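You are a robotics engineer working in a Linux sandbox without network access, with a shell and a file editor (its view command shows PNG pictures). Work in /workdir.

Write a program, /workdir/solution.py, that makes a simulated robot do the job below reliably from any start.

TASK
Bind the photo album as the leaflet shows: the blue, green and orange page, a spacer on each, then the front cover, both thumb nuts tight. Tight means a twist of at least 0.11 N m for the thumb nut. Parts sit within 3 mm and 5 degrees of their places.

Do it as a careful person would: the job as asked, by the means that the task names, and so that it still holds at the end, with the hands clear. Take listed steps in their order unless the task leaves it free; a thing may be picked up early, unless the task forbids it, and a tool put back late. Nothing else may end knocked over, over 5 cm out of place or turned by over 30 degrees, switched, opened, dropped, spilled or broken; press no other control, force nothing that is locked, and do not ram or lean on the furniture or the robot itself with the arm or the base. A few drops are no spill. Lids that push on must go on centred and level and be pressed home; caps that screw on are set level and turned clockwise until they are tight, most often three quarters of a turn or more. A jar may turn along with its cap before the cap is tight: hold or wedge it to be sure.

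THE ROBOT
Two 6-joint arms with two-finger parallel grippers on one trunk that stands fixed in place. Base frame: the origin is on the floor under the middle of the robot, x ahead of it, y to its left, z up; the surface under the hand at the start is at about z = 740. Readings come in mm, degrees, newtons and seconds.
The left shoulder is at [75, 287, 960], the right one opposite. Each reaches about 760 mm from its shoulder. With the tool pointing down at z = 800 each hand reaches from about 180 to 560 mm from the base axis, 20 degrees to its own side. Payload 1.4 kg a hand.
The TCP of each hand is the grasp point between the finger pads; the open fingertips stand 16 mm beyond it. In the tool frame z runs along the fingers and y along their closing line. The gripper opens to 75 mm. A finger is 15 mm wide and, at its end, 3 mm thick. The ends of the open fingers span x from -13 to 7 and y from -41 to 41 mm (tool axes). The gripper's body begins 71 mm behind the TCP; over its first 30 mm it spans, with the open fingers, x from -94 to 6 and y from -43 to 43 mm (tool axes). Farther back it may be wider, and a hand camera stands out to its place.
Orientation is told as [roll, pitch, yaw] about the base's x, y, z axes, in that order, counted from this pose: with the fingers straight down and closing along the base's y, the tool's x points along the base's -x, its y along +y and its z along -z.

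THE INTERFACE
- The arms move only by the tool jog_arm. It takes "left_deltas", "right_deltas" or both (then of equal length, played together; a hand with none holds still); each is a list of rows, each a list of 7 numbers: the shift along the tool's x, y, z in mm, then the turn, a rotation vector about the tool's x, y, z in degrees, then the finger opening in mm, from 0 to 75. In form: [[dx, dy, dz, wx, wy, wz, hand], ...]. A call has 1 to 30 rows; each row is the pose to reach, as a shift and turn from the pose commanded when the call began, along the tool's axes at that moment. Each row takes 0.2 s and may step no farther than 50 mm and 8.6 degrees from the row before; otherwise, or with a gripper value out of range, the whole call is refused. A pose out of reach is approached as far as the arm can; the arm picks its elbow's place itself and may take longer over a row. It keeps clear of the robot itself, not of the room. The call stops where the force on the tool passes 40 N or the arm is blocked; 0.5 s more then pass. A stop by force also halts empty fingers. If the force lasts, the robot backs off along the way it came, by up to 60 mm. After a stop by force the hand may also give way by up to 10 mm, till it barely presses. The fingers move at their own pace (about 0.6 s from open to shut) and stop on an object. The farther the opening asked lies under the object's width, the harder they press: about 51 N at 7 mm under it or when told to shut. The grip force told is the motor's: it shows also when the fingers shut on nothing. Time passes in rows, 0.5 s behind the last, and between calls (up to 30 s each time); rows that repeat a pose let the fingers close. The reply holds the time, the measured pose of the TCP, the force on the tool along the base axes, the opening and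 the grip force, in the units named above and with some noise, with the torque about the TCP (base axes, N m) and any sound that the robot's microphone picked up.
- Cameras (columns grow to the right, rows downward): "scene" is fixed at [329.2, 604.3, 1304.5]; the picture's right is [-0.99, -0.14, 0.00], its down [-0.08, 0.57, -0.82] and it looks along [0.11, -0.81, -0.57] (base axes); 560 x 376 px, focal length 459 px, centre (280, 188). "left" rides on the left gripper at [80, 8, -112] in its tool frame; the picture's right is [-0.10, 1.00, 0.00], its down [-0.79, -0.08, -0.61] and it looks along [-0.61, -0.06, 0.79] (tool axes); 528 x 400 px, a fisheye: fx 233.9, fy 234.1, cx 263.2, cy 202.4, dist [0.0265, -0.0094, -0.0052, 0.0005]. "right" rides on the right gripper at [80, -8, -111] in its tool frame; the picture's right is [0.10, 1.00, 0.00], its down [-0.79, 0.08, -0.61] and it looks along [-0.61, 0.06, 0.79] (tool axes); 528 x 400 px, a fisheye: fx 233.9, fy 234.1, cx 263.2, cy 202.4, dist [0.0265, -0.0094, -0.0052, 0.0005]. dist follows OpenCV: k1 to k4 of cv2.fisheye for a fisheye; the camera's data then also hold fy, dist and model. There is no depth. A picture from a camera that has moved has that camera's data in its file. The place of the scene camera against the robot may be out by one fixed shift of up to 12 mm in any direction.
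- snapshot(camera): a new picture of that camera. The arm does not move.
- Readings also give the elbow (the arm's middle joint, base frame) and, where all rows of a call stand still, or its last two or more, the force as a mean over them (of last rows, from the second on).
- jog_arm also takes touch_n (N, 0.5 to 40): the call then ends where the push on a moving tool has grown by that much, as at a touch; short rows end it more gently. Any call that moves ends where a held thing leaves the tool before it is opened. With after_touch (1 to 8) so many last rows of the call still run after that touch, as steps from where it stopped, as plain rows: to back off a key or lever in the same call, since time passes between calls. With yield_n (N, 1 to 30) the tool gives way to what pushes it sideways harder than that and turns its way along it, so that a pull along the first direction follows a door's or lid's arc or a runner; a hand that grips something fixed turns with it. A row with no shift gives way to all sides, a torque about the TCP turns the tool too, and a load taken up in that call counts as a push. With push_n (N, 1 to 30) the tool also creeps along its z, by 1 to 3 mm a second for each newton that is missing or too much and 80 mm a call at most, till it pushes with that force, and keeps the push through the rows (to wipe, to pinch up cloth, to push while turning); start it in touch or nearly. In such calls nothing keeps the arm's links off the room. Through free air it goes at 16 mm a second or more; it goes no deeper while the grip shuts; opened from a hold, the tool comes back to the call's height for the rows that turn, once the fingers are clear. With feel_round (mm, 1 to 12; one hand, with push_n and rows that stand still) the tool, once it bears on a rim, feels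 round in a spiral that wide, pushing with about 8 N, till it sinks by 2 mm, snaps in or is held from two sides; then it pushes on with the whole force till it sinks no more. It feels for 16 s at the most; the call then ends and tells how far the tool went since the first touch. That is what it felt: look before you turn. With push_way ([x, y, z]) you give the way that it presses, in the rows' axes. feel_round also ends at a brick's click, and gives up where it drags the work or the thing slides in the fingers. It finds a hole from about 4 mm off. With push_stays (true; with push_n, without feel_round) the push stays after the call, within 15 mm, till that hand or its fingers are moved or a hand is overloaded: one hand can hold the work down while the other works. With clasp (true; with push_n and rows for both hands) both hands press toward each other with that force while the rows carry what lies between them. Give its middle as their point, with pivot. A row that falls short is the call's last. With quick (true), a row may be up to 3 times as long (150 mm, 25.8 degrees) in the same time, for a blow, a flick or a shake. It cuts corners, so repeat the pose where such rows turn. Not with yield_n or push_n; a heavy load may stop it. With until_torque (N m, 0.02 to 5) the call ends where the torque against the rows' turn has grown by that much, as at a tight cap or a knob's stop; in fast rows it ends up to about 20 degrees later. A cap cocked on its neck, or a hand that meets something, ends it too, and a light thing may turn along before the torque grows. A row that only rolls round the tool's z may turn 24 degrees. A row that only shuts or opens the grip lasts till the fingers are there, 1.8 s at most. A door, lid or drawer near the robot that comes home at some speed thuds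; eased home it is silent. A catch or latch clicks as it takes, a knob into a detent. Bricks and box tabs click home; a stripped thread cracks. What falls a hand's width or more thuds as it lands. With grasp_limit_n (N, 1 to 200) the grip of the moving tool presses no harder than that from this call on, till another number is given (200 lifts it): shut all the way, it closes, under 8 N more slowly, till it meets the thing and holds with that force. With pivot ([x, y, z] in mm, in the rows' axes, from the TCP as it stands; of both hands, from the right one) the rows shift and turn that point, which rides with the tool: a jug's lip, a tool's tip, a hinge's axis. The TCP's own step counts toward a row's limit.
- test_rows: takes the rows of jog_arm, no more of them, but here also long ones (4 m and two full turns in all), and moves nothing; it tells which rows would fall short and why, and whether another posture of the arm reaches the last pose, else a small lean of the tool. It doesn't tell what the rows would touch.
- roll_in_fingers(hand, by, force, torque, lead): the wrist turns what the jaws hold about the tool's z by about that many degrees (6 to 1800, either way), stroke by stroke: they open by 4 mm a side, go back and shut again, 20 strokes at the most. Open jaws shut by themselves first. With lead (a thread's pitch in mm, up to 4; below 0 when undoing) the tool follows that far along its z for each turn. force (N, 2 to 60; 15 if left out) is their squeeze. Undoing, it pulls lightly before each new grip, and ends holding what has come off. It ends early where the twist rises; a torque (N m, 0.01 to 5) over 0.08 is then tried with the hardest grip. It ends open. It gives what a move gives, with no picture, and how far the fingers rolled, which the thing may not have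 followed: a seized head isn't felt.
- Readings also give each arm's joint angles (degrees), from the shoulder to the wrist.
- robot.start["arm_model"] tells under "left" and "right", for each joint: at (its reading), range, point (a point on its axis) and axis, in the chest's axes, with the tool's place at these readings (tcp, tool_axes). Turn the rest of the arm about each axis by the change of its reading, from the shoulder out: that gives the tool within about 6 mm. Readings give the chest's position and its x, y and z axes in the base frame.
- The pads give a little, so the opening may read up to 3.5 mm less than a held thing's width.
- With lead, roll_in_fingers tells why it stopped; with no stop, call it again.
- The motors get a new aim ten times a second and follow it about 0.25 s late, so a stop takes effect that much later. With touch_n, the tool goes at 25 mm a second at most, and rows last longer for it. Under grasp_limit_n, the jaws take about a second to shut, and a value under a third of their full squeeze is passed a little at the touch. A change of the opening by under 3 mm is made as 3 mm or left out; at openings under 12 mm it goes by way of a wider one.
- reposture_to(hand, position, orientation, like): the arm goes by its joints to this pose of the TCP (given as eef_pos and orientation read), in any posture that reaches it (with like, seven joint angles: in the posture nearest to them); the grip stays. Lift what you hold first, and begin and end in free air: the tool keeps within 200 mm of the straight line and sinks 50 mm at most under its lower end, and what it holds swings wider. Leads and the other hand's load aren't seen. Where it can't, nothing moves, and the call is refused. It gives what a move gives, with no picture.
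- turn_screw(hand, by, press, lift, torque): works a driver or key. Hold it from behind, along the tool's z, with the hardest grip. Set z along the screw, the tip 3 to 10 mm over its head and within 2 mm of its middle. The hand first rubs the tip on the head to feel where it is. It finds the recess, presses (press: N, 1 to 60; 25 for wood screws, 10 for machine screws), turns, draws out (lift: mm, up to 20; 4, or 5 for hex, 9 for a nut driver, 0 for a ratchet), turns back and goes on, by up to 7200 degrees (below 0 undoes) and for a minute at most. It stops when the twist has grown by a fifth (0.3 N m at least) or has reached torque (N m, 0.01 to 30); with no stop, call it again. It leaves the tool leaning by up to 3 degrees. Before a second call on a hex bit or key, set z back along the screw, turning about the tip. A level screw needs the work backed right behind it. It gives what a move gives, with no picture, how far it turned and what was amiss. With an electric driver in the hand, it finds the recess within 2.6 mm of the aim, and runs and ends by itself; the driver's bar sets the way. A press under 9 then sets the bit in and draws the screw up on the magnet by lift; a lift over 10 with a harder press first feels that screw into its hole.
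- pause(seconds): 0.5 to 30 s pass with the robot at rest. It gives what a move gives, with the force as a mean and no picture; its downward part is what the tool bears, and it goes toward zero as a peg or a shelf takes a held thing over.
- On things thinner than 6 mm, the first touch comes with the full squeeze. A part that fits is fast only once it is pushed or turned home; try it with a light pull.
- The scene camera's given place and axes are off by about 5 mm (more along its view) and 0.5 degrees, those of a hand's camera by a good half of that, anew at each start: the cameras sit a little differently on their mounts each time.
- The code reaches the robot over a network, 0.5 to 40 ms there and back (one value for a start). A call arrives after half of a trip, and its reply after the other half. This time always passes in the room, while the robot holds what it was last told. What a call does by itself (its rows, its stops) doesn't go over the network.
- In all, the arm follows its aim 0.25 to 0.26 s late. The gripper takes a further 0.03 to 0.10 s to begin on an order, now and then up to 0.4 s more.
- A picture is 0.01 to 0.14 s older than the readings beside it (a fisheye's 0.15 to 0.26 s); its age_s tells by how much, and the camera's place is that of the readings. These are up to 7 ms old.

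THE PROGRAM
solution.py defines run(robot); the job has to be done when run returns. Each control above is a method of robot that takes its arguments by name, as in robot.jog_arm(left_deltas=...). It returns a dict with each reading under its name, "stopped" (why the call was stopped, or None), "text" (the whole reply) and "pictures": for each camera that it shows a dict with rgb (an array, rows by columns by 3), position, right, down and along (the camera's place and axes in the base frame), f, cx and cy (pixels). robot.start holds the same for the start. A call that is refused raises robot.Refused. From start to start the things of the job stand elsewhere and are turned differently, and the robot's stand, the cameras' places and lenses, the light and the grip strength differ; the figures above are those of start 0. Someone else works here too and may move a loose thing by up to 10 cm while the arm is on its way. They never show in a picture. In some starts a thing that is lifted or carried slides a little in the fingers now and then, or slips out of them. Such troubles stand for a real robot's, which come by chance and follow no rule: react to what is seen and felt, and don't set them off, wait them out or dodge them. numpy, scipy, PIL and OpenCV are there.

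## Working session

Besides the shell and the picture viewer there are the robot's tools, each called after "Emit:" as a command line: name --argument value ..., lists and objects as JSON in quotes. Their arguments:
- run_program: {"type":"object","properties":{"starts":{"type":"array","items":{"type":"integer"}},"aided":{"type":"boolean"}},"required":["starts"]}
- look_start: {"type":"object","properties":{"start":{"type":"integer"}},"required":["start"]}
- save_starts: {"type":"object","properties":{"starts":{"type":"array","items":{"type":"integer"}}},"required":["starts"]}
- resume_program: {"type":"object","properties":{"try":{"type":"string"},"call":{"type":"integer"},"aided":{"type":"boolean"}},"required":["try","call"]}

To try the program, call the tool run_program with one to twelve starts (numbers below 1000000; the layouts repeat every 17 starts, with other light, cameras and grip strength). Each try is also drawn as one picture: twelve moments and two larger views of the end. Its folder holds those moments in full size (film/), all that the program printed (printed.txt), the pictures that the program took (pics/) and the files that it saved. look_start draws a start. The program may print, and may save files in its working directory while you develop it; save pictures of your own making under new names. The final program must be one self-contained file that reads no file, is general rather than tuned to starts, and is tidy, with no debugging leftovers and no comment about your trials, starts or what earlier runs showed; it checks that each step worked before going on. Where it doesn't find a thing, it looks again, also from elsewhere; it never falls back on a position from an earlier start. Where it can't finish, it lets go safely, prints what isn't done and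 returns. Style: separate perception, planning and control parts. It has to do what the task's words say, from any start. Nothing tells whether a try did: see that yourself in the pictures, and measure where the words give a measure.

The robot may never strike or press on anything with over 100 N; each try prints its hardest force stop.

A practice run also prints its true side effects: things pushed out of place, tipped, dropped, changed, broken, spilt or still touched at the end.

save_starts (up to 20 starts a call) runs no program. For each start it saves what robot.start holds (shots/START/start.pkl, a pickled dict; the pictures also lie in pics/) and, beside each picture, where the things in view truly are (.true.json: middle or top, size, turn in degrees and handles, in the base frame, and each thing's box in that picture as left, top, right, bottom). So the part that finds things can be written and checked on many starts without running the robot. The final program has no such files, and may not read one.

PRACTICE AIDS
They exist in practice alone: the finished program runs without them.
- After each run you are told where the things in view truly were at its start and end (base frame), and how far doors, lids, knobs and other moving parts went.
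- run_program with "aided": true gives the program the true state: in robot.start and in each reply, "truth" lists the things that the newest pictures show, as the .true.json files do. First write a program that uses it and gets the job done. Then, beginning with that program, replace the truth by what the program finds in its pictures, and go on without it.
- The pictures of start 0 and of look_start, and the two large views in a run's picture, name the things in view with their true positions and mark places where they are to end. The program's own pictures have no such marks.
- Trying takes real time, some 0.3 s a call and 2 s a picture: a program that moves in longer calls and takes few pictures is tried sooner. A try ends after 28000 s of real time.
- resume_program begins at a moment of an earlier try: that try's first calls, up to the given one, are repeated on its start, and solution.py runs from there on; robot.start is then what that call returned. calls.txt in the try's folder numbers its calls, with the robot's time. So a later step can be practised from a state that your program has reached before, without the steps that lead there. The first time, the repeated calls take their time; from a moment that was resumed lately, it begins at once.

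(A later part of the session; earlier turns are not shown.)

```bash
cd /workdir/dev; cat p3_world.py
```

```text
# ======================================================================
# Perception: finding the things and keeping track of them
# ======================================================================

def spread_of(level, height=0.01, tilt=0.01, yaw=0.01):
    return np.array([level, level, height, tilt, tilt, yaw])


CAMERA_NEAR, CAMERA_FAR = spread_of(3, 3, 1, 1), spread_of(15, 15, 4, 4)
LYING, LEANING, TUMBLED = spread_of(4, 0.5, 0.4, 4), spread_of(4, 3, 3, 4), spread_of(10, 12, 10, 8)
STACKED, THREADED = spread_of(0.8, 0.2, 0.2, 0.8), spread_of(0.7, 3, 1.5, 1)
GRIPPED, BETWEEN_BLOCKS = spread_of(1, 1, 2, 2), spread_of(0.8, yaw=0.6)

# For each kind, the least that a picture must offer: edge samples in view, their support for a part
# that is being followed, and their support and the likeness of the colours for a part that is sought.
Proof = namedtuple('Proof', 'count followed sought pattern')
PROOFS = {
    'back': Proof(30, 0.4, 0.55, 0.7), 'front': Proof(70, 0.38, 0.45, 0.75),
    'blue': Proof(70, 0.4, 0.48, 0.73), 'green': Proof(70, 0.4, 0.48, 0.73), 'orange': Proof(70, 0.4, 0.48, 0.73),
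    'spacer': Proof(25, 0.35, 0.5, 0.7), 'nut': Proof(10, 0.25, 0.45, 0.55),
}


def spread_for(name, spread):
    """A nut shows too little for its tilt or turn to be told, and its height only where a post holds it."""
    if kind_of(name) != 'nut':
        return spread
    return spread_of(0.3, 3) if spread is THREADED else spread_of(spread[0])


def confirmed(fit, name, sought=False):
    """Whether the picture bears out a part where the fit has put it."""
    proof = PROOFS[kind_of(name)]
    (count, support), (hue, pattern) = fit.support(name), fit.resemblance(name)
    if count < proof.count or (hue < 0.4 and name != 'back'):
        return False
    return support >= proof.sought and pattern >= proof.pattern if sought else support >= proof.followed


class Relief:
    """How high the known things stand, anywhere on the table."""

    def __init__(self, poses):
        self.board = poses['board']
        self.plan = Plan(self.board[:3, 3], (300, 460), 2.0)
        self.drawing = Drawing(self.plan, np.eye(4), poses)

    def under(self, points):
        return self.drawing.height_at(self.plan.project(points))

    def rest(self, kind, pose):
        """The pose in which a part would come to lie if it were lowered from about this pose."""
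        flat, points = flat_pose(*pose[:2, 3], 0, yaw_of(pose)), footprint(kind, -1.5)
        heights = self.under(apply(flat, points))
        if kind == 'nut':
            return shifted(flat, z=heights[np.linalg.norm(points, axis=1) < 5].max())
        solid = np.linalg.norm(points[:, None] - HOLES.get(kind, POSTS), axis=2).min(1) > 5
        slope_x, slope_y, z = linprog((0, 0, 1), -(points[solid] + (0, 0, 1)), -heights[solid],
                                      bounds=[(-1, 1), (-1, 1), (0, None)]).x
        return flat @ pose_of(turn(np.degrees(np.arctan([slope_y, -slope_x, 0]))), (0, 0, z))


def find_board(picture, camera, layout):
    """The pose of the board, on which things lie as in `layout`, if the camera is where it is thought to be."""
    plan = Plan((430, 0, MAT_Z + 4), (330, 620), 5)
    for _, x, y, yaw in plan.candidates(picture, camera, layout, np.arange(-32, 33, 4), (300, 360), TABLE):
        board = flat_pose(x, y, MAT_Z, yaw)
        poses = {name: board @ pose for name, pose in layout.items()}
        fit = Fit(picture, camera, poses, {'camera': CAMERA_FAR}, Fit.WIDE)
        count, support = fit.support(*layout)
        if count > 400 and support > 0.45:
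            return camera @ inverse(fit.camera) @ board
    return None


class Search:
    """Seeks one part in a picture, in what the other things leave unexplained."""
    Match = namedtuple('Match', 'score pose')
    ZONE = (-30, 0, 430, 770)  # middle and size, in the board's frame
    RANGE = 400.0

    def __init__(self, picture, camera, others, name):
        self.picture, self.camera, self.others, self.name, self.kind = picture, camera, others, name, kind_of(name)
        self.relief = Relief(others)
        drawing, zone = Drawing(picture, camera, others), np.zeros_like(picture.hidden)
        border = np.insert(along_outline(rectangle(*self.ZONE), 20, 0)[0], 2, 0, 1)
        cv2.fillPoly(zone, [np.int32(picture.project(apply(inverse(camera) @ others['board'], border)))], 1)
        self.bare = copy(picture)
        if self.kind == 'nut':
            self.bare.rgb = without_glare(picture.rgb, distance_to(drawing.rgb.min(2) > 140) > 1)
        self.strange = strangeness(self.bare, drawing) * zone
        for twin in others:
            if kind_of(twin) == self.kind:
                self.strange[distance_to(drawing.area_of(twin)) < 2] = 0
        self.bare.rgb = np.float32(MAT + (self.bare.rgb - MAT) * self.strange[..., None] ** 2)

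    def planes(self):
        """(frame, half size) of the planes that the part may lie in: level, or aslant over the album."""
        middle, size = self.others['board'] @ flat_pose(*self.ZONE[:2], 0), np.divide(self.ZONE[2:], 2)
        yield shifted(middle, z=KIT[self.name][2]), size
        yield shifted(middle, z=38), size
        if self.kind != 'nut':
            for slant, pivot in (((22, 0, 0), (0, 64, 52)), ((-22, 0, 0), (0, 64, 52)),
                                 ((0, 20, 0), (0, 0, 45)), ((0, -20, 0), (0, 0, 45))):
                yield self.others.get('back', middle) @ pose_of(turn(slant), pivot), (190, 190)

    def guesses(self):
        """Poses at which what is strange in the picture looks much like the part."""
        step, period, radius = {'nut': (1.5, 10, 16), 'spacer': (2.0, 180, 62)}.get(self.kind, (3.0, 360, 100))
        found = []
        for frame, size in self.planes():
            candidates = Plan((0, 0, THICKNESS[self.kind]), size, step).candidates(
                self.bare, inverse(frame) @ self.camera, {self.name: np.eye(4)}, np.arange(0, period, 10), (radius, radius), MAT)
            found += [(score, frame @ flat_pose(x, y, 0, yaw)) for score, x, y, yaw in candidates]
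        return [pose for _, pose in sorted(found, key=lambda guess: -guess[0])[:10]]

    def lowered(self, pose):
        """The pose moved along the line of sight to where the part lies on what is under it."""
        top = (0, 0, THICKNESS[self.kind])
        sight = apply(pose, top) - self.camera[:3, 3]
        for _ in range(3):
            pose = shifted(pose, *sight * (self.relief.rest(self.kind, pose)[2, 3] - pose[2, 3]) / sight[2])
        return self.relief.rest(self.kind, pose)

    def fitted(self, guess, spread, sought=True):
        """The pose that fits best near a guess, and its score, which is zero unless the picture bears it out."""
        name = self.name
        fit = Fit(self.picture, self.camera, {**self.others, name: guess}, {name: spread_for(name, spread)},
                  Fit.COARSE[1:], [name])
        area = fit.edges.drawing.area_of(name) & (self.picture.hidden == 0)
        strange = self.strange[area].sum() / max(1, area.sum())
        score = fit.support(name)[1] + fit.resemblance(name)[1] + strange
        note_candidate(name, fit, spread, score, strange)  # dev
        near = np.linalg.norm((fit.poses[name] - self.camera)[:3, 3]) < self.RANGE
        return self.Match(score * (near and confirmed(fit, name, sought) and (strange > 0.4 or not sought)), fit.poses[name])

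    def on_posts(self, goal, expected):
        """The part's pose if it is threaded on the posts at any height above `goal`, or None."""
        heights = np.arange(0, POST_TOP - ALBUM[self.name][2] + 2, 4.5)
        matches = [self.fitted(shifted(goal, z=z), THREADED, sought=not expected) for z in heights]
        return self.best(match for match in matches if np.abs(hole_misses(self.kind, match.pose, goal)[:, :2]).max() < 2)

    def anywhere(self, last):
        """The part's pose, or None; one in which it lies on what is under it goes before others."""
        matches = []
        for guess in (last, *self.guesses()):
            rough = max((self.fitted(start, TUMBLED) for start in (self.lowered(guess), guess)), key=lambda match: match.score)
            lying = self.lowered(rough.pose)
            score, pose = self.fitted(lying, LYING if tilt_of(lying) < 0.01 else LEANING)
            matches += [self.Match(score * 1.1, pose)] + [rough] * (self.kind != 'nut')
        return self.best(matches)

    def best(self, matches):
        score, pose = max(matches, key=lambda match: match.score, default=(0, None))
        return pose if score > 0 else None


class Scene:
    """Where the things are. The `unsure` ones have to be sought before a hand goes for them."""

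    def __init__(self):
        self.poses = {name: flat_pose(*place) for name, place in KIT.items()}
        self.unsure, self.stacked = set(KIT) - {'board'}, []
        self.held = self.in_hand = self.as_gripped = None
        self.slid = False

    def layout(self):
        return {name: inverse(self.poses['board']) @ pose for name, pose in self.poses.items()}

    def place_board(self, pose):
        board = flat_pose(pose[0, 3], pose[1, 3], MAT_Z, yaw_of(pose))
        self.poses = {name: board @ on_board for name, on_board in self.layout().items()}

    def without(self, name):
        return {other: pose for other, pose in self.poses.items() if other != name}

    def goal(self, name):
        back = self.poses['back']
        return flat_pose(back[0, 3], back[1, 3], MAT_Z, yaw_of(back)) @ flat_pose(*ALBUM[name])

    def on_posts(self, name):
        """Whether a part is threaded on. A nut goes on only a little way, and cannot stand on a tip by itself."""
        if name not in ALBUM:
            return False
        misses = hole_misses(kind_of(name), self.poses[name], self.goal(name))
        depth = POST_TOP - ALBUM[name][2] - misses[:, 2].max()
        least = 1.8 if kind_of(name) != 'nut' else 0.8 if name == self.held else -3.0
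        return np.linalg.norm(misses[:, :2], axis=1).max() < 2.8 and depth > least

    def height(self, name):
        """How far a part's holes are above their places."""
        return hole_misses(kind_of(name), self.poses[name], self.goal(name))[:, 2].max()

    def in_place(self, name):
        return self.on_posts(name) and (kind_of(name) == 'nut' or -3.0 < self.height(name) < 1.8)

    def spread_at_rest(self, name):
        """How far a part that is not held may be from its noted pose."""
        return THREADED if self.on_posts(name) else LYING if tilt_of(self.poses[name]) < 0.01 else LEANING

    def put(self, name, pose):
        """Notes a part's pose; one that lies nearly flat on what is under it is taken to do so exactly."""
        self.poses[name] = pose
        if name != self.held:
            underside = apply(pose, footprint(kind_of(name), -3))
            level = Relief(self.without(name)).under(underside).max()
            if np.abs(underside[:, 2] - level).max() < 2.4:
                self.poses[name] = flat_pose(pose[0, 3], pose[1, 3], level, yaw_of(pose))

    def seen_from(self, arm):
        """The held part's pose in the tool's frame. The fingers centre a nut better than a picture tells."""
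        pose = inverse(arm.pose) @ self.poses[self.held]
        return shifted(pose, y=-pose[1, 3]) if kind_of(self.held) == 'nut' else pose

    def hold(self, name, arm):
        self.held, self.slid = name, False
        self.in_hand = self.as_gripped = self.seen_from(arm)

    def note_grip(self, arm):
        seen = self.seen_from(arm)
        slip = difference(seen, self.as_gripped)
        if np.linalg.norm(slip[:3]) > 1.8 or np.linalg.norm(slip[3:]) > 2.5:
            say('SLID', slip)  # dev
            self.as_gripped, self.slid = seen, True
        self.in_hand = self.as_gripped if kind_of(self.held) == 'nut' else seen

    def follow(self, arm):
        """Carries the held part along with the arm's readings."""
        if self.held:
            self.poses[self.held] = arm.pose @ self.in_hand

    def seek(self, picture, camera, name):
        """Looks for a part on the posts, then where it was last seen and everywhere else; tells if it is found."""
        search = Search(picture, camera, self.without(name), name)
        pose = search.on_posts(self.goal(name), self.on_posts(name)) if name in ALBUM else None
        if pose is None:
            pose = search.anywhere(self.poses[name])
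        if pose is not None:
            say('found', name, pose[:3, 3], yaw_of(pose), tilt_of(pose), 'moved', difference(pose, self.poses[name]))  # dev
            self.put(name, pose)
            self.unsure.remove(name)
        return pose is not None

    def compare(self, picture, arm, spreads, needed, sought):
        """Fits the arm's camera and the parts in `spreads` to a picture, more widely if the room or a `needed`
        part does not match at once. Gives the room's support, the fit, and the parts that it does not bear out."""
        room = [name for name in self.poses
                if name != self.held and (name in (*spreads, 'board', 'back') or name not in self.unsure)]
        poses = {name: self.poses[name] for name in room}
        if self.held:
            poses[self.held] = arm.pose @ self.as_gripped
        first, results = Fit.MEDIUM if arm.bias.knows(arm.joints) else Fit.COARSE, []
        for levels, camera_spread, slack in ((first, CAMERA_NEAR, 1), (Fit.WIDE, CAMERA_FAR, 4)):
            free = {'camera': camera_spread, **dict.fromkeys(self.stacked, STACKED)}
            free.update({name: spread_for(name, spread) * (slack if name in needed and spread is not THREADED else 1)
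                         for name, spread in spreads.items()})
            fit = Fit(picture, arm.camera, poses, free, levels, held=self.held)
            count, support = fit.support(*room)
            unseen = {name for name in spreads if not confirmed(fit, name, sought)}
            report_look(self, arm, fit, spreads, needed, unseen, count, support)  # dev
            results.append((support if count > 150 else 0.0, fit, unseen))
            if results[-1][0] > 0.46 and not unseen.intersection(needed):
                break
        return max(results, key=lambda result: result[0] - 0.1 * len(result[2].intersection(needed)))

    def update(self, picture, arm, spreads, needed=(), sought=False):
        """Keeps what a picture bears out of the arm's pose, the held part and the parts in `spreads`;
        gives the names of the parts that it does not bear out."""
        self.poses.update({name: self.goal(name) for name in self.stacked})
        if self.held:
            spreads = {**spreads, self.held: GRIPPED}
        support, fit, unseen = self.compare(picture, arm, spreads, needed, sought)
        if support < 0.38:
            board = find_board(picture, arm.camera, self.layout())
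            if board is not None and np.linalg.norm((board - self.poses['board'])[:3, 3]) < 50:
                arm.bias.learn(arm.joints, self.poses['board'] @ inverse(board) @ arm.camera, arm.gripper.mount)
                support, fit, unseen = self.compare(picture, arm, spreads, needed, sought)
        if support < 0.38:
            self.unsure.add('board')
            raise Trouble('the board is not where it was')
        arm.bias.learn(arm.joints, fit.camera, arm.gripper.mount)
        for name in spreads.keys() - unseen:
            self.put(name, fit.poses[name])
        if self.held and self.held not in unseen:
            self.note_grip(arm)
        self.follow(arm)
        return unseen
```

```bash
cd /workdir/dev; cat p4_kin.py p5_plan.py
```

```text
# ======================================================================
# Planning: the arm's kinematics
# ======================================================================

class Chain:
    """The six moving joints of an arm. For its clearance the hand counts as a few balls (tool frame)."""
    HAND, BALL_RADIUS = ((80, 0, -112), (-75, 0, -90), (0, 41, -90), (0, -41, -90), (0, 22, 0), (0, -22, 0)), 19.0
    TRUNK_EDGE, SHOULDER_RADIUS = (170.0, 850.0), 62.0

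    def __init__(self, model, chest):
        self.used = [k for k, axis in enumerate(model['axis']) if np.any(axis)]
        self.zero = np.array(model['at'])[self.used]
        self.low, self.high = np.array(model['range'])[self.used].T
        self.points = apply(chest, np.array(model['point'])[self.used])
        axes = np.array(model['axis'])[self.used] @ chest[:3, :3].T
        self.axes = axes / np.linalg.norm(axes, axis=1, keepdims=True)
        self.tool = chest @ pose_of(Rotation.from_matrix(np.array(model['tool_axes']).T).as_matrix(), model['tcp'])

    def unfold(self, joints):
        """The tool's pose and its Jacobian (mm and degrees per degree)."""
        turns = Rotation.from_rotvec(self.axes * (joints - self.zero)[:, None], degrees=True).as_matrix()
        carried, points, axes = np.eye(4), [], []
        for point, axis, rotation in zip(self.points, self.axes, turns):
            points.append(apply(carried, point))
            axes.append(carried[:3, :3] @ axis)
            carried = carried @ pose_of(rotation, point - rotation @ point)
        tool = carried @ self.tool
        return tool, np.vstack([np.radians(np.cross(axes, tool[:3, 3] - points)).T, np.transpose(axes)])

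    def forward(self, joints):
        return self.unfold(joints)[0]

    def clearance(self, joints):
        """How far the hand keeps from the robot's trunk and from the arm's own shoulder."""
        balls = apply(self.forward(joints), self.HAND)
        to_trunk = np.linalg.norm(np.maximum(balls[:, ::2] - self.TRUNK_EDGE, 0), axis=1)
        to_shoulder = np.linalg.norm((balls - self.points[0])[:, :2], axis=1) - self.SHOULDER_RADIUS
        return min(*to_trunk, *to_shoulder) - self.BALL_RADIUS

    def solve(self, target, joints):
        """The joint angles for a pose, sought from `joints` on; None where it is out of reach."""
        weight = np.array([1, 1, 1, 3, 3, 3.0])
        for _ in range(40):
            tool, jacobian = self.unfold(joints)
            error = difference(target, tool) * weight
            if np.abs(error).max() < 0.005:
                return joints
            jacobian = jacobian * weight[:, None]
            step = np.linalg.solve(jacobian.T @ jacobian + 1e-3 * np.eye(6), jacobian.T @ error)
            joints = joints + step * min(1.0, 20 / np.abs(step).max())
        return None


class Bias:
    """What lies between the joints' readings and the tool's true pose, learnt from the hand's camera:
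    an offset of each joint, a shift of the whole arm, and the rest that the last picture left."""
    PRIOR = np.array([2, 2, 2, 2, 2, 4, 14, 14, 3.0]) ** -2.0
    NOISE = np.array([1.5, 1.5, 1.5, 0.3, 0.3, 0.3])

    def __init__(self, chain):
        self.chain, self.views = chain, []
        self.offsets, self.shift, self.rest = np.zeros(6), np.zeros(3), np.zeros(6)

    def true_pose(self, joints):
        return nudged(shifted(self.chain.forward(joints + self.offsets), *self.shift), self.rest)

    def joints_for(self, pose, near):
        joints = self.chain.solve(shifted(nudged(pose, -self.rest), *-self.shift), near + self.offsets)
        return None if joints is None else joints - self.offsets

    def knows(self, joints):
        """Whether the last picture was taken near this posture."""
        return bool(self.views) and np.abs(self.views[-1][0] - joints).max() < 12

    def learn(self, joints, camera, mount):
        self.views = [view for view in self.views if np.abs(view[0] - joints).max() > 6] + [(joints, camera)]
        for _ in range(2):
            information, pull = np.diag(self.PRIOR), -self.PRIOR * np.r_[self.offsets, self.shift]
            for angles, seen in self.views:
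                tool, jacobian = self.chain.unfold(angles + self.offsets)
                jacobian = np.c_[jacobian, np.eye(6, 3)] / self.NOISE[:, None]
                information += jacobian.T @ jacobian
                pull += jacobian.T @ (difference(seen @ inverse(mount), shifted(tool, *self.shift)) / self.NOISE)
            step = np.linalg.solve(information, pull)
            self.offsets, self.shift = self.offsets + step[:6], self.shift + step[6:]
        self.rest = np.zeros(6)
        self.rest = difference(camera @ inverse(mount), self.true_pose(joints))

    def strain(self, pose):
        """How awkward a pose is for the arm; infinite where it is out of reach or nearly so."""
        joints = self.joints_for(pose, self.chain.zero)
        if joints is None:
            return np.inf
        margin = np.minimum(joints - self.chain.low, self.chain.high - joints).min()
        elbow, clearance = joints[2], self.chain.clearance(joints)
        if margin < 7 or elbow < 36 or clearance < 8:
            return np.inf
        return np.sum(np.maximum(0, ((75 - elbow) / 20, (25 - margin) / 12, (25 - clearance) / 10)) ** 2)


# ======================================================================
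# Planning: grasps, carries, places to put things down, and views
# ======================================================================

FINGERTIP = 15.6
TRAVEL_Z = MAT_Z + POST_TOP + 47
FINGER_ROOM, LEAST_ROOM = 18.0, 8.0
LEANS, TURNING_LEANS = (0, 7, 14, 21, 28, 35, -10), (0, 7, 14)

# For each kind: the handle's middle on the face that it stands on, its width, the yaws at which the
# fingers can close on it, and the turns about the upright that make no difference to the part.
Handle = namedtuple('Handle', 'foot width yaws turns')
HANDLES = {
    'blue': Handle((-12, -4, 3), 26.0, range(0, 360, 15), (0,)),
    'green': Handle((-12, -4, 3), 24.5, range(0, 360, 90), (0,)),
    'orange': Handle((-12, -4, 3), 26.0, range(30, 360, 60), (0,)),
    'front': Handle((13, -8, 4), 38.0, (0, 180), (0,)),
    'spacer': Handle((0, 0, 0), 18.0, (0, 180), (0, 180)),
    'nut': Handle((0, 0, 1.5), 20.0, range(0, 360, 30), range(0, 360, 30)),
}

# An arm takes a part with a grasp and brings it to `end`, which is on the posts or on the way there.
Carry = namedtuple('Carry', 'cost arm grasp end')


def grasp_pose(kind, yaw, lean):
    """The tool's pose in a part's frame, with the fingertips just clear of the face under the handle."""
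    rotation = tool_rotation(0, -lean, yaw)
    contact = np.array([1.3 + 0.1 * lean, 0, FINGERTIP])
    lowest = min((rotation @ ((x, 0, FINGERTIP) - contact))[2] for x in (-3.9, 6.8))
    return pose_of(rotation, np.add(HANDLES[kind].foot, (0, 0, 1.0 - lowest)) - rotation @ contact)


def raised(tool):
    return shifted(tool, z=max(0.0, TRAVEL_Z - tool[2, 3]))


@cache
def hand_underside(width, room):
    """Points under the camera and the fingers, which widen upward, as they open by `room` round a handle."""
    x, y = np.mgrid[-46:10:2, -room / 2:24:2].reshape(2, -1)
    z = np.minimum(np.interp(x + 1.5, *Gripper.PAD_EDGE[::-1, ::2].T), np.interp(y - 1.5, *Gripper.BACK_EDGE[:, 1:].T))
    finger = np.c_[x, y + (width + room) / 2, z]
    camera = [(x, y, -85) for x in range(60, 106, 3) for y in range(-36, 37, 3)]
    return np.vstack([finger, finger * (1, -1, 1), camera])


def hindered(relief, kind, tool, room):
    """Whether something stands where the fingers or the camera are to be."""
    points = apply(tool, hand_underside(HANDLES[kind].width, room))
    return np.any(relief.under(points) > points[:, 2] + 1.0)


def free_racks(relief, kind):
    """Poses at which a page or a cover can lie on a rack."""
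    poses = [relief.board @ flat_pose(x, y, RACK_HEIGHT, yaw) for x, y in RACKS for yaw in range(0, 360, 30)]
    return [pose for pose in poses if kind not in ('nut', 'spacer')
            and relief.under(apply(pose, footprint(kind))).max() < pose[2, 3] + 0.5]


def free_mat(relief, kind):
    """Poses at which a part can lie on the bare mat, with room round it."""
    inner, outer = footprint(kind), footprint(kind, 16 if kind in ('nut', 'spacer') else 5)
    poses = [relief.board @ flat_pose(x, y, 0, yaw) for x in range(-115, 116, 15) for y in range(-280, 281, 15)
             for yaw in ((0,) if kind == 'nut' else (0, 90))]
    return [pose for pose in poses if relief.under(apply(pose, outer)).max() < MAT_Z + 0.5
            and relief.under(apply(pose, inner)).min() > MAT_Z - 0.5]


def grasp_costs(arms, kind, pose, relief=None):
    """{(arm, yaw, lean): cost} of the grasps with which a part can be reached at this pose, and lifted."""
    costs = {}
    for yaw in HANDLES[kind].yaws:
        for lean in LEANS:
            tool = pose @ grasp_pose(kind, yaw, lean)
            quarters = abs(heading_of(tool)) / 90
            extra = max(quarters, quarters ** 2) + (tilt_of(tool) / 20) ** 2
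            if relief and hindered(relief, kind, tool, FINGER_ROOM):
                extra += 20 if hindered(relief, kind, tool, LEAST_ROOM) else 4
            for arm in arms:
                strain = arm.bias.strain(tool)
                if strain < np.inf:
                    strain += arm.bias.strain(raised(tool))
                if strain < np.inf:
                    costs[arm, yaw, lean] = strain / 2 + extra
    return costs


def step_aside(scene, kind, tool):
    """The shift from a pose over the posts to one at which the held part does not hide their tips from the camera."""
    if kind == 'nut':
        return turn([0, 0, heading_of(tool)]) @ (17, 0, 0)
    return scene.poses['back'][:3, :3] @ (0, -30, 0)


def threading_costs(arms, scene, name):
    """The costs of the grasps with which a part can be put on the posts, and a nut be given a quarter turn."""
    kind, goal, costs = kind_of(name), scene.goal(name), {}
    reachable = grasp_costs(arms, kind, goal)
    for (arm, yaw, lean), cost in reachable.items():
        tool = goal @ grasp_pose(kind, yaw, lean)
        can_turn = lean in TURNING_LEANS and all((arm, (yaw - by) % 360, lean) in reachable for by in (30, 60, 90))
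        if (kind != 'nut' or can_turn) and arm.bias.strain(raised(shifted(tool, *step_aside(scene, kind, tool)))) < np.inf:
            costs[arm, yaw, lean] = cost + (max(0, lean - 14) / 5) ** 2
    return costs


def best_carry(kind, at_start, at_end, end):
    best = Carry(np.inf, None, None, None)
    for (arm, yaw, lean), cost in at_start.items():
        for twist in HANDLES[kind].turns:
            total = cost + at_end.get((arm, (yaw + twist) % 360, lean), np.inf)
            if total < best.cost:
                best = Carry(total, arm, grasp_pose(kind, yaw, lean), end @ flat_pose(0, 0, 0, twist))
    return best


def plan_carry(arms, scene, name, failed):
    """The next carry that brings a part towards its goal, and whether it ends there. Where no grasp of
    either hand suits both ends, the part is put down on the way, to be taken anew. Grasps like those of
    the `failed` carries count as worse."""
    kind, start, goal = kind_of(name), scene.poses[name], scene.goal(name)
    relief = Relief(scene.without(name))
    at_start = grasp_costs(arms, kind, start, None if scene.on_posts(name) else relief)
    for (arm, yaw, lean), carry in product(at_start, failed):
        unlike = np.linalg.norm(difference(grasp_pose(kind, yaw, lean), carry.grasp)[3:])
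        at_start[arm, yaw, lean] += 2.0 * (arm is carry.arm) * np.exp(-unlike / 20)
    at_goal = threading_costs(arms, scene, name)
    best, direct = best_carry(kind, at_start, at_goal, goal), True
    detour = 4.0
    if best.cost > detour + min(at_start.values(), default=0) + min(at_goal.values(), default=0):
        on_mat = sorted(free_mat(relief, kind),
                        key=lambda pose: max(np.linalg.norm((pose[:3, 3] - arm.chain.points[0])[:2]) for arm in arms))
        for place in free_racks(relief, kind) + on_mat[:24:3]:
            at_place = grasp_costs(arms, kind, place)
            first, second = best_carry(kind, at_start, at_place, place), best_carry(kind, at_place, at_goal, goal)
            if first.cost + second.cost + detour < best.cost:
                best, direct = first._replace(cost=first.cost + second.cost + detour), False
    if best.arm is None:
        raise Trouble(f'no hand can bring {name} to its place')
    return best, direct


def nearest_rest(arm, scene):
    """The nearest free place at which an arm can put down what it holds."""
    here, kind = scene.poses[scene.held], kind_of(scene.held)
    relief = Relief(scene.without(scene.held))
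    places = [place @ flat_pose(0, 0, 0, twist) for place in free_racks(relief, kind) + free_mat(relief, kind)
              for twist in HANDLES[kind].turns]
    for place in sorted(places, key=lambda place: np.linalg.norm(difference(place, here))):
        tool = place @ inverse(scene.in_hand)
        if arm.bias.strain(tool) + arm.bias.strain(raised(tool)) < 8:
            return place
    raise Trouble(f'there is no place to put down {scene.held}')


class Turning:
    """How a hand turns a nut: strokes from the `first` heading to the `last`, with the fingertips clear of the cover."""

    def __init__(self, arm, seat, lean, first=0.0, last=0.0):
        self.arm, self.seat, self.lean, self.first, self.last = arm, seat, lean, first, last

    def tool(self, heading):
        return flat_pose(*self.seat[:2, 3], self.seat[2, 3] + 2.0, heading) @ grasp_pose('nut', 0, self.lean)

    def arc(self, start, end, pace):
        return [self.tool(heading) for heading in np.linspace(start, end, int(abs(end - start) / pace) + 2)[1:]]


def plan_turning(arms, seat):
    headings, options = np.arange(-165, 166, 15), []
    for arm in arms:
        for lean in TURNING_LEANS:
            tools = [Turning(arm, seat, lean).tool(heading) for heading in headings]
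            strains = np.array([arm.bias.strain(tool) + arm.bias.strain(raised(tool)) for tool in tools]) / 2
            options += [(strains[k:k + count].max() + (lean / 7) ** 2 - count,
                         Turning(arm, seat, lean, headings[k + count - 1], headings[k]))
                        for count in range(7, 14) for k in range(len(headings) - count + 1)]
    cost, turning = min(options, key=lambda option: option[0])
    if cost == np.inf:
        raise Trouble('no hand can turn the nut')
    return turning


def plan_view(arms, point, height):
    """An arm and a tool pose `height` above the mat, from which the camera looks past the fingertips at a point."""
    options = []
    for arm in arms:
        for yaw in range(-60, 61, 20):
            for lean in (0, 12, 24, -12, -24):
                rotation = tool_rotation(0, -lean, yaw)
                sight = rotation @ -arm.gripper.mount[:3, 3]
                tool = pose_of(rotation, (point[0], point[1], MAT_Z) + sight * height / sight[2])
                options.append((arm.bias.strain(tool) + abs(yaw) / 60 + (lean / 14) ** 2, arm, tool))
    cost, arm, tool = min(options, key=lambda option: option[0])
    if cost == np.inf:
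        raise Trouble(f'no camera can be aimed at {np.round(point[:2])}')
    return arm, tool


def search_points(scene, name, attempt):
    """Where to look for a part, with the fingertips a little beyond it: round where it was last seen,
    beginning elsewhere at each attempt, and then all over the board."""
    near = scene.poses[name][:3, 3] + np.roll([(60, 0, 0), (40, 90, 0), (40, -90, 0), (-20, 0, 0)], -attempt, axis=0)
    return [*near, *apply(scene.poses['board'], [(x, y, 0) for y in (0, -260, 260) for x in (-40, 120)])]
```

```bash
cd /workdir/dev; cat p6_arm.py trace.py
```

```text
# ======================================================================
# Control: one arm
# ======================================================================

class Arm:
    """Moves an arm to true poses. Its joints stick, so exact poses are come at with a run-up from one side."""
    LAG = np.array([0.11, 0.45, 0.3, 0.35, 0.32, 0.19])
    RUN_UP = np.array([0.8, 1.6, 1.6, 1.6, 1.2, 1.0])
    TOUCH = 4.5  # N

    def __init__(self, robot, side):
        self.robot, self.side = robot, side
        chest = pose_of(np.array(robot.start['chest axes']).T, robot.start['chest position'])
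        self.chain = Chain(robot.start['arm_model'][side], chest)
        self.bias = Bias(self.chain)
        self.note(robot.start)
        self.aim, self.grip, self.sense, self.sag = self.joints, 75.0, np.ones(6), np.zeros(6)
        self.parked = False
        camera = Picture(robot.start['pictures'][side]).told_pose
        self.gripper = Gripper(inverse(self.chain.forward(self.joints)) @ camera)

    def note(self, reply):
        told = pose_of(tool_rotation(*reply[f'{self.side}_orientation']), reply[f'{self.side}_eef_pos'])
        rounded = np.array(reply[f'{self.side}_joint angles'])[self.chain.used]
        exact = self.chain.solve(told, rounded)
        self.joints = rounded if exact is None else exact
        self.opening = reply[f'{self.side}_opening']
        self.force = np.array(reply[f'{self.side}_wrist_force'])
        self.twist = reply[f'{self.side}_ft_torque'][2]

    @property
    def pose(self):
        return self.bias.true_pose(self.joints)

    @property
    def camera(self):
        return self.pose @ self.gripper.mount

    def picture(self):
        picture = Picture(self.robot.snapshot(camera=self.side)['pictures'][self.side])
        trace('snapshot', self, None)  # dev
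        self.gripper.mask(picture, self.opening)
        return picture

    def joints_for(self, pose):
        """The joint angles to command for a pose, with allowance for how the arm has lately sagged."""
        joints = self.bias.joints_for(pose, self.chain.zero)
        if joints is None or np.any(joints < self.chain.low) or np.any(joints > self.chain.high):
            raise Trouble(f'the {self.side} arm does not reach {np.round(pose[:3, 3])}')
        return joints - self.sag

    def send(self, aims, expected=None, **options):
        """Plays one row for each set of joint angles. Gives True if the `expected` stop came."""
        self.parked = False
        for first in range(0, len(aims), 30):
            command = inverse(self.chain.forward(self.aim))
            steps = [command @ self.chain.forward(aim) for aim in aims[first:first + 30]]
            rows = [[*map(float, np.r_[step[:3, 3], rotvec_of(step)]), float(self.grip)] for step in steps]
            try:
                reply = self.robot.jog_arm(**{f'{self.side}_deltas': rows}, **options)
            except self.robot.Refused as refusal:
                raise Trouble(f'the {self.side} arm refused a move: {refusal}')
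            self.note(reply)
            stop = reply['stopped'] or ('fell short of a pose' if 'out of reach' in reply['text'] else None)
            self.aim = self.joints if stop else aims[first + len(rows) - 1]
            trace('jog', self, reply, rows=len(rows))  # dev
            if stop and expected and expected in stop:
                return True
            if stop:
                raise Trouble(f'the {self.side} arm {stop}')
        return False

    def line(self, start, end, pace):
        """Joint angles, row by row, that take the TCP straight from one posture to another at `pace` mm a row."""
        poses = [self.chain.forward(joints) for joints in np.linspace(start, end, 5)]
        way = (poses[-1] - poses[0])[:3, 3]
        angle = sum(np.linalg.norm(difference(b, a)[3:]) for a, b in zip(poses, poses[1:]))
        count = int(np.ceil(max(np.linalg.norm(way) / pace, angle / 5.5, np.abs(end - start).max() / 5, 1)))
        shares = np.arange(1, count) / count
        if pace > 10:
            shares = (shares + 0.5 - 0.5 * np.cos(np.pi * shares)) / 2
        aims = []
        for share in shares:
            between = start + share * (end - start)
            aim = self.chain.solve(pose_of(self.chain.forward(between)[:3, :3], poses[0][:3, 3] + share * way), between)
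            aims.append(between if aim is None else aim)
        return aims + [end]

    def aims_for(self, poses):
        """Joint angles to command for a row of poses, each a little beyond by what the joint will lag."""
        aims, last = [], self.aim
        for pose in poses:
            joints = self.joints_for(pose)
            aims.append(joints + self.LAG * np.tanh((joints - last) / 0.5))
            last = joints
        return aims

    def go(self, legs):
        """Goes through (joint angles, pace) legs and comes to rest."""
        aims = [self.aim]
        for aim, pace in legs:
            aims += self.line(aims[-1], aim, pace)
        self.send(aims[1:] + aims[-1:])

    def move(self, *poses, pace=28.0):
        self.go([(aim, pace) for aim in self.aims_for(poses)])

    def settle(self, pose, via=()):
        """Comes down on a pose in free air so that each joint's friction acts the same way every time."""
        joints = self.joints_for(pose)
        rise = self.joints_for(shifted(pose, z=8)) - joints
        self.sense = np.r_[1, np.sign(rise[1:4]), 1, 1]
        aim = joints - self.LAG * self.sense
        above = aim + rise + self.RUN_UP * self.sense
        self.go([(on_way, 28.0) for on_way in self.aims_for(via)] + [(above, 20.0)] * 3 + [(aim, 2.5)])
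        if self.force[2] > self.TOUCH:
            self.sag = np.zeros(6)
            raise Trouble(f'the {self.side} hand has come down on something')
        drift = self.joints - joints - self.sag
        self.sag = np.clip(self.sag + drift * (0.4 if np.abs(drift).max() < 0.6 else 0.8), -3.0, 3.0)
        say('    settled', drift, 'sag', self.sag, self.force)  # dev

    def sink(self, pose, pace=2.0):
        """Goes on downward after settle()."""
        self.go([(self.joints_for(pose) - self.LAG * self.sense, pace)])

    def set_grip(self, opening):
        self.grip = opening
        self.send([self.aim] * 2)

    def swing(self, poses, grip, **options):
        """Sets the grip, then goes quickly through poses that are a row apart."""
        self.grip = grip
        return self.send([self.aim] + self.aims_for(poses), quick=True, **options)

    def rise(self):
        here = self.pose
        if here[2, 3] < TRAVEL_Z - 3:
            self.move(shifted(here, z=min(15, TRAVEL_Z - here[2, 3])), raised(here), pace=10)

    def park(self):
        if not self.parked:
            outward = 1 if self.side == 'left' else -1
            self.move(raised(self.pose), pose_of(tool_rotation(0, 0, 20 * outward), (270, 400 * outward, 960)))
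            self.parked = True


import pickle, time, traceback
LOG = []
CALLS = [0]
CLOCK = [0.0]
TRUTH = [[]]
def trace(tag, arm, reply, **more):
    if tag in ('jog', 'snapshot'):
        CALLS[0] += 1
    entry = dict(tag=tag, call=CALLS[0], **more)
    if arm is not None:
        entry.update(side=arm.side, joints=arm.joints, aim=arm.aim, pose=arm.pose, opening=arm.opening, mount=arm.gripper.mount)
    if reply is not None:
        entry['reply'] = {k: v for k, v in reply.items() if k not in ('pictures',)}
        CLOCK[0] = reply.get('t', 0); TRUTH[0] = reply.get('truth', [])
        if reply.get('stopped'): say('STOP', reply['stopped'], arm.pose[:3, 3])
        for line in reply.get('text', '').split('\n'):
            if 'sound' in line.lower() or 'heard' in line.lower(): say('SOUND', line)
    LOG.append(entry)
def truth_of(word):
    return [(t['centre'], t['yaw'], t['tilt']) for t in TRUTH[0] if word in t['name'] and t['centre'][2] > 770]
_print = print
DETAIL = []
def print(*a):
    _print(f'[{CALLS[0]} {CLOCK[0]:.0f}s]', *a)
    DETAIL.append(' '.join(map(str, (f'[{CALLS[0]} {CLOCK[0]:.0f}s] PRINT', *a))))
def say(*a):
    with np.printoptions(precision=2, suppress=True, linewidth=300):
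        DETAIL.append(' '.join(map(str, [f'[{CALLS[0]} {CLOCK[0]:.0f}s]', *[round(float(x), 2) if isinstance(x, (float, np.floating)) else x for x in a]])))
    with open('detail.txt', 'a') as f:
        f.write('\n'.join(DETAIL) + '\n'); DETAIL.clear()
def report_look(scene, arm, fit, spreads, needed, unseen, count, support):
    shown = list(spreads)
    stats = {n: np.r_[fit.support(n), fit.resemblance(n)] for n in spreads}
    words = ['  look', arm.side[0], 'cam', difference(fit.camera, fit.start['camera']).round(1), 'room', count, support]
    for n in shown: words += ['|', n, difference(fit.poses[n], fit.start[n]).round(1), stats[n], 'UNSEEN' if n in unseen else '']
    say(*words)
    trace('look', arm, None, poses=dict(fit.poses), before=dict(fit.start), camera=fit.camera, held=scene.held, stats=stats, needed=needed, room=(count, support))
CANDS = []
def note_candidate(name, fit, spread, score, strange):
    pose = fit.poses[name]; stats = np.r_[fit.support(name), fit.resemblance(name), strange]
    CANDS.append((name, pose, stats, spread is THREADED, fit.start[name]))
    if score > 1.7 and not QUIET[0]: say('  candidate', name, pose[:3, 3], yaw_of(pose), tilt_of(pose), stats)
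QUIET = [False]
def dump():
    say('end')
    pickle.dump(LOG, open('log.pkl', 'wb'))
def checkpoint(job, left):
    state = dict(calls=CALLS[0], left=left, scene=vars(job.scene), active=job.arms.index(job.arm), turned=job.turned,
                 arms=[{**{k: v for k, v in vars(a).items() if k != 'robot'}, 'chain': vars(a.chain), 'bias': {k: v for k, v in vars(a.bias).items() if k != 'chain'}, 'gripper': vars(a.gripper)} for a in job.arms])
    pickle.dump(state, open(f'state{CALLS[0]}.pkl', 'wb'))
    say('checkpoint')
def restore(robot, path):
    state = pickle.load(open(path, 'rb'))
    job = Job.__new__(Job); job.robot = robot; job.scene = Scene(); vars(job.scene).update(state['scene']); job.arms = []
    for s in state['arms']:
        a = Arm.__new__(Arm); a.robot = robot
        a.chain = Chain.__new__(Chain); vars(a.chain).update(s.pop('chain'))
        a.bias = Bias(a.chain); vars(a.bias).update(s.pop('bias'))
        a.gripper = Gripper(None); vars(a.gripper).update(s.pop('gripper'))
        vars(a).update(s); job.arms.append(a)
    job.arm = job.arms[state['active']]; job.turned = state['turned']; job.tried = {name: [] for name in ALBUM}; job.searches = dict.fromkeys(KIT, 0)
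    CALLS[0] = state['calls']
    return job, job.steps()[-state['left']:]
```

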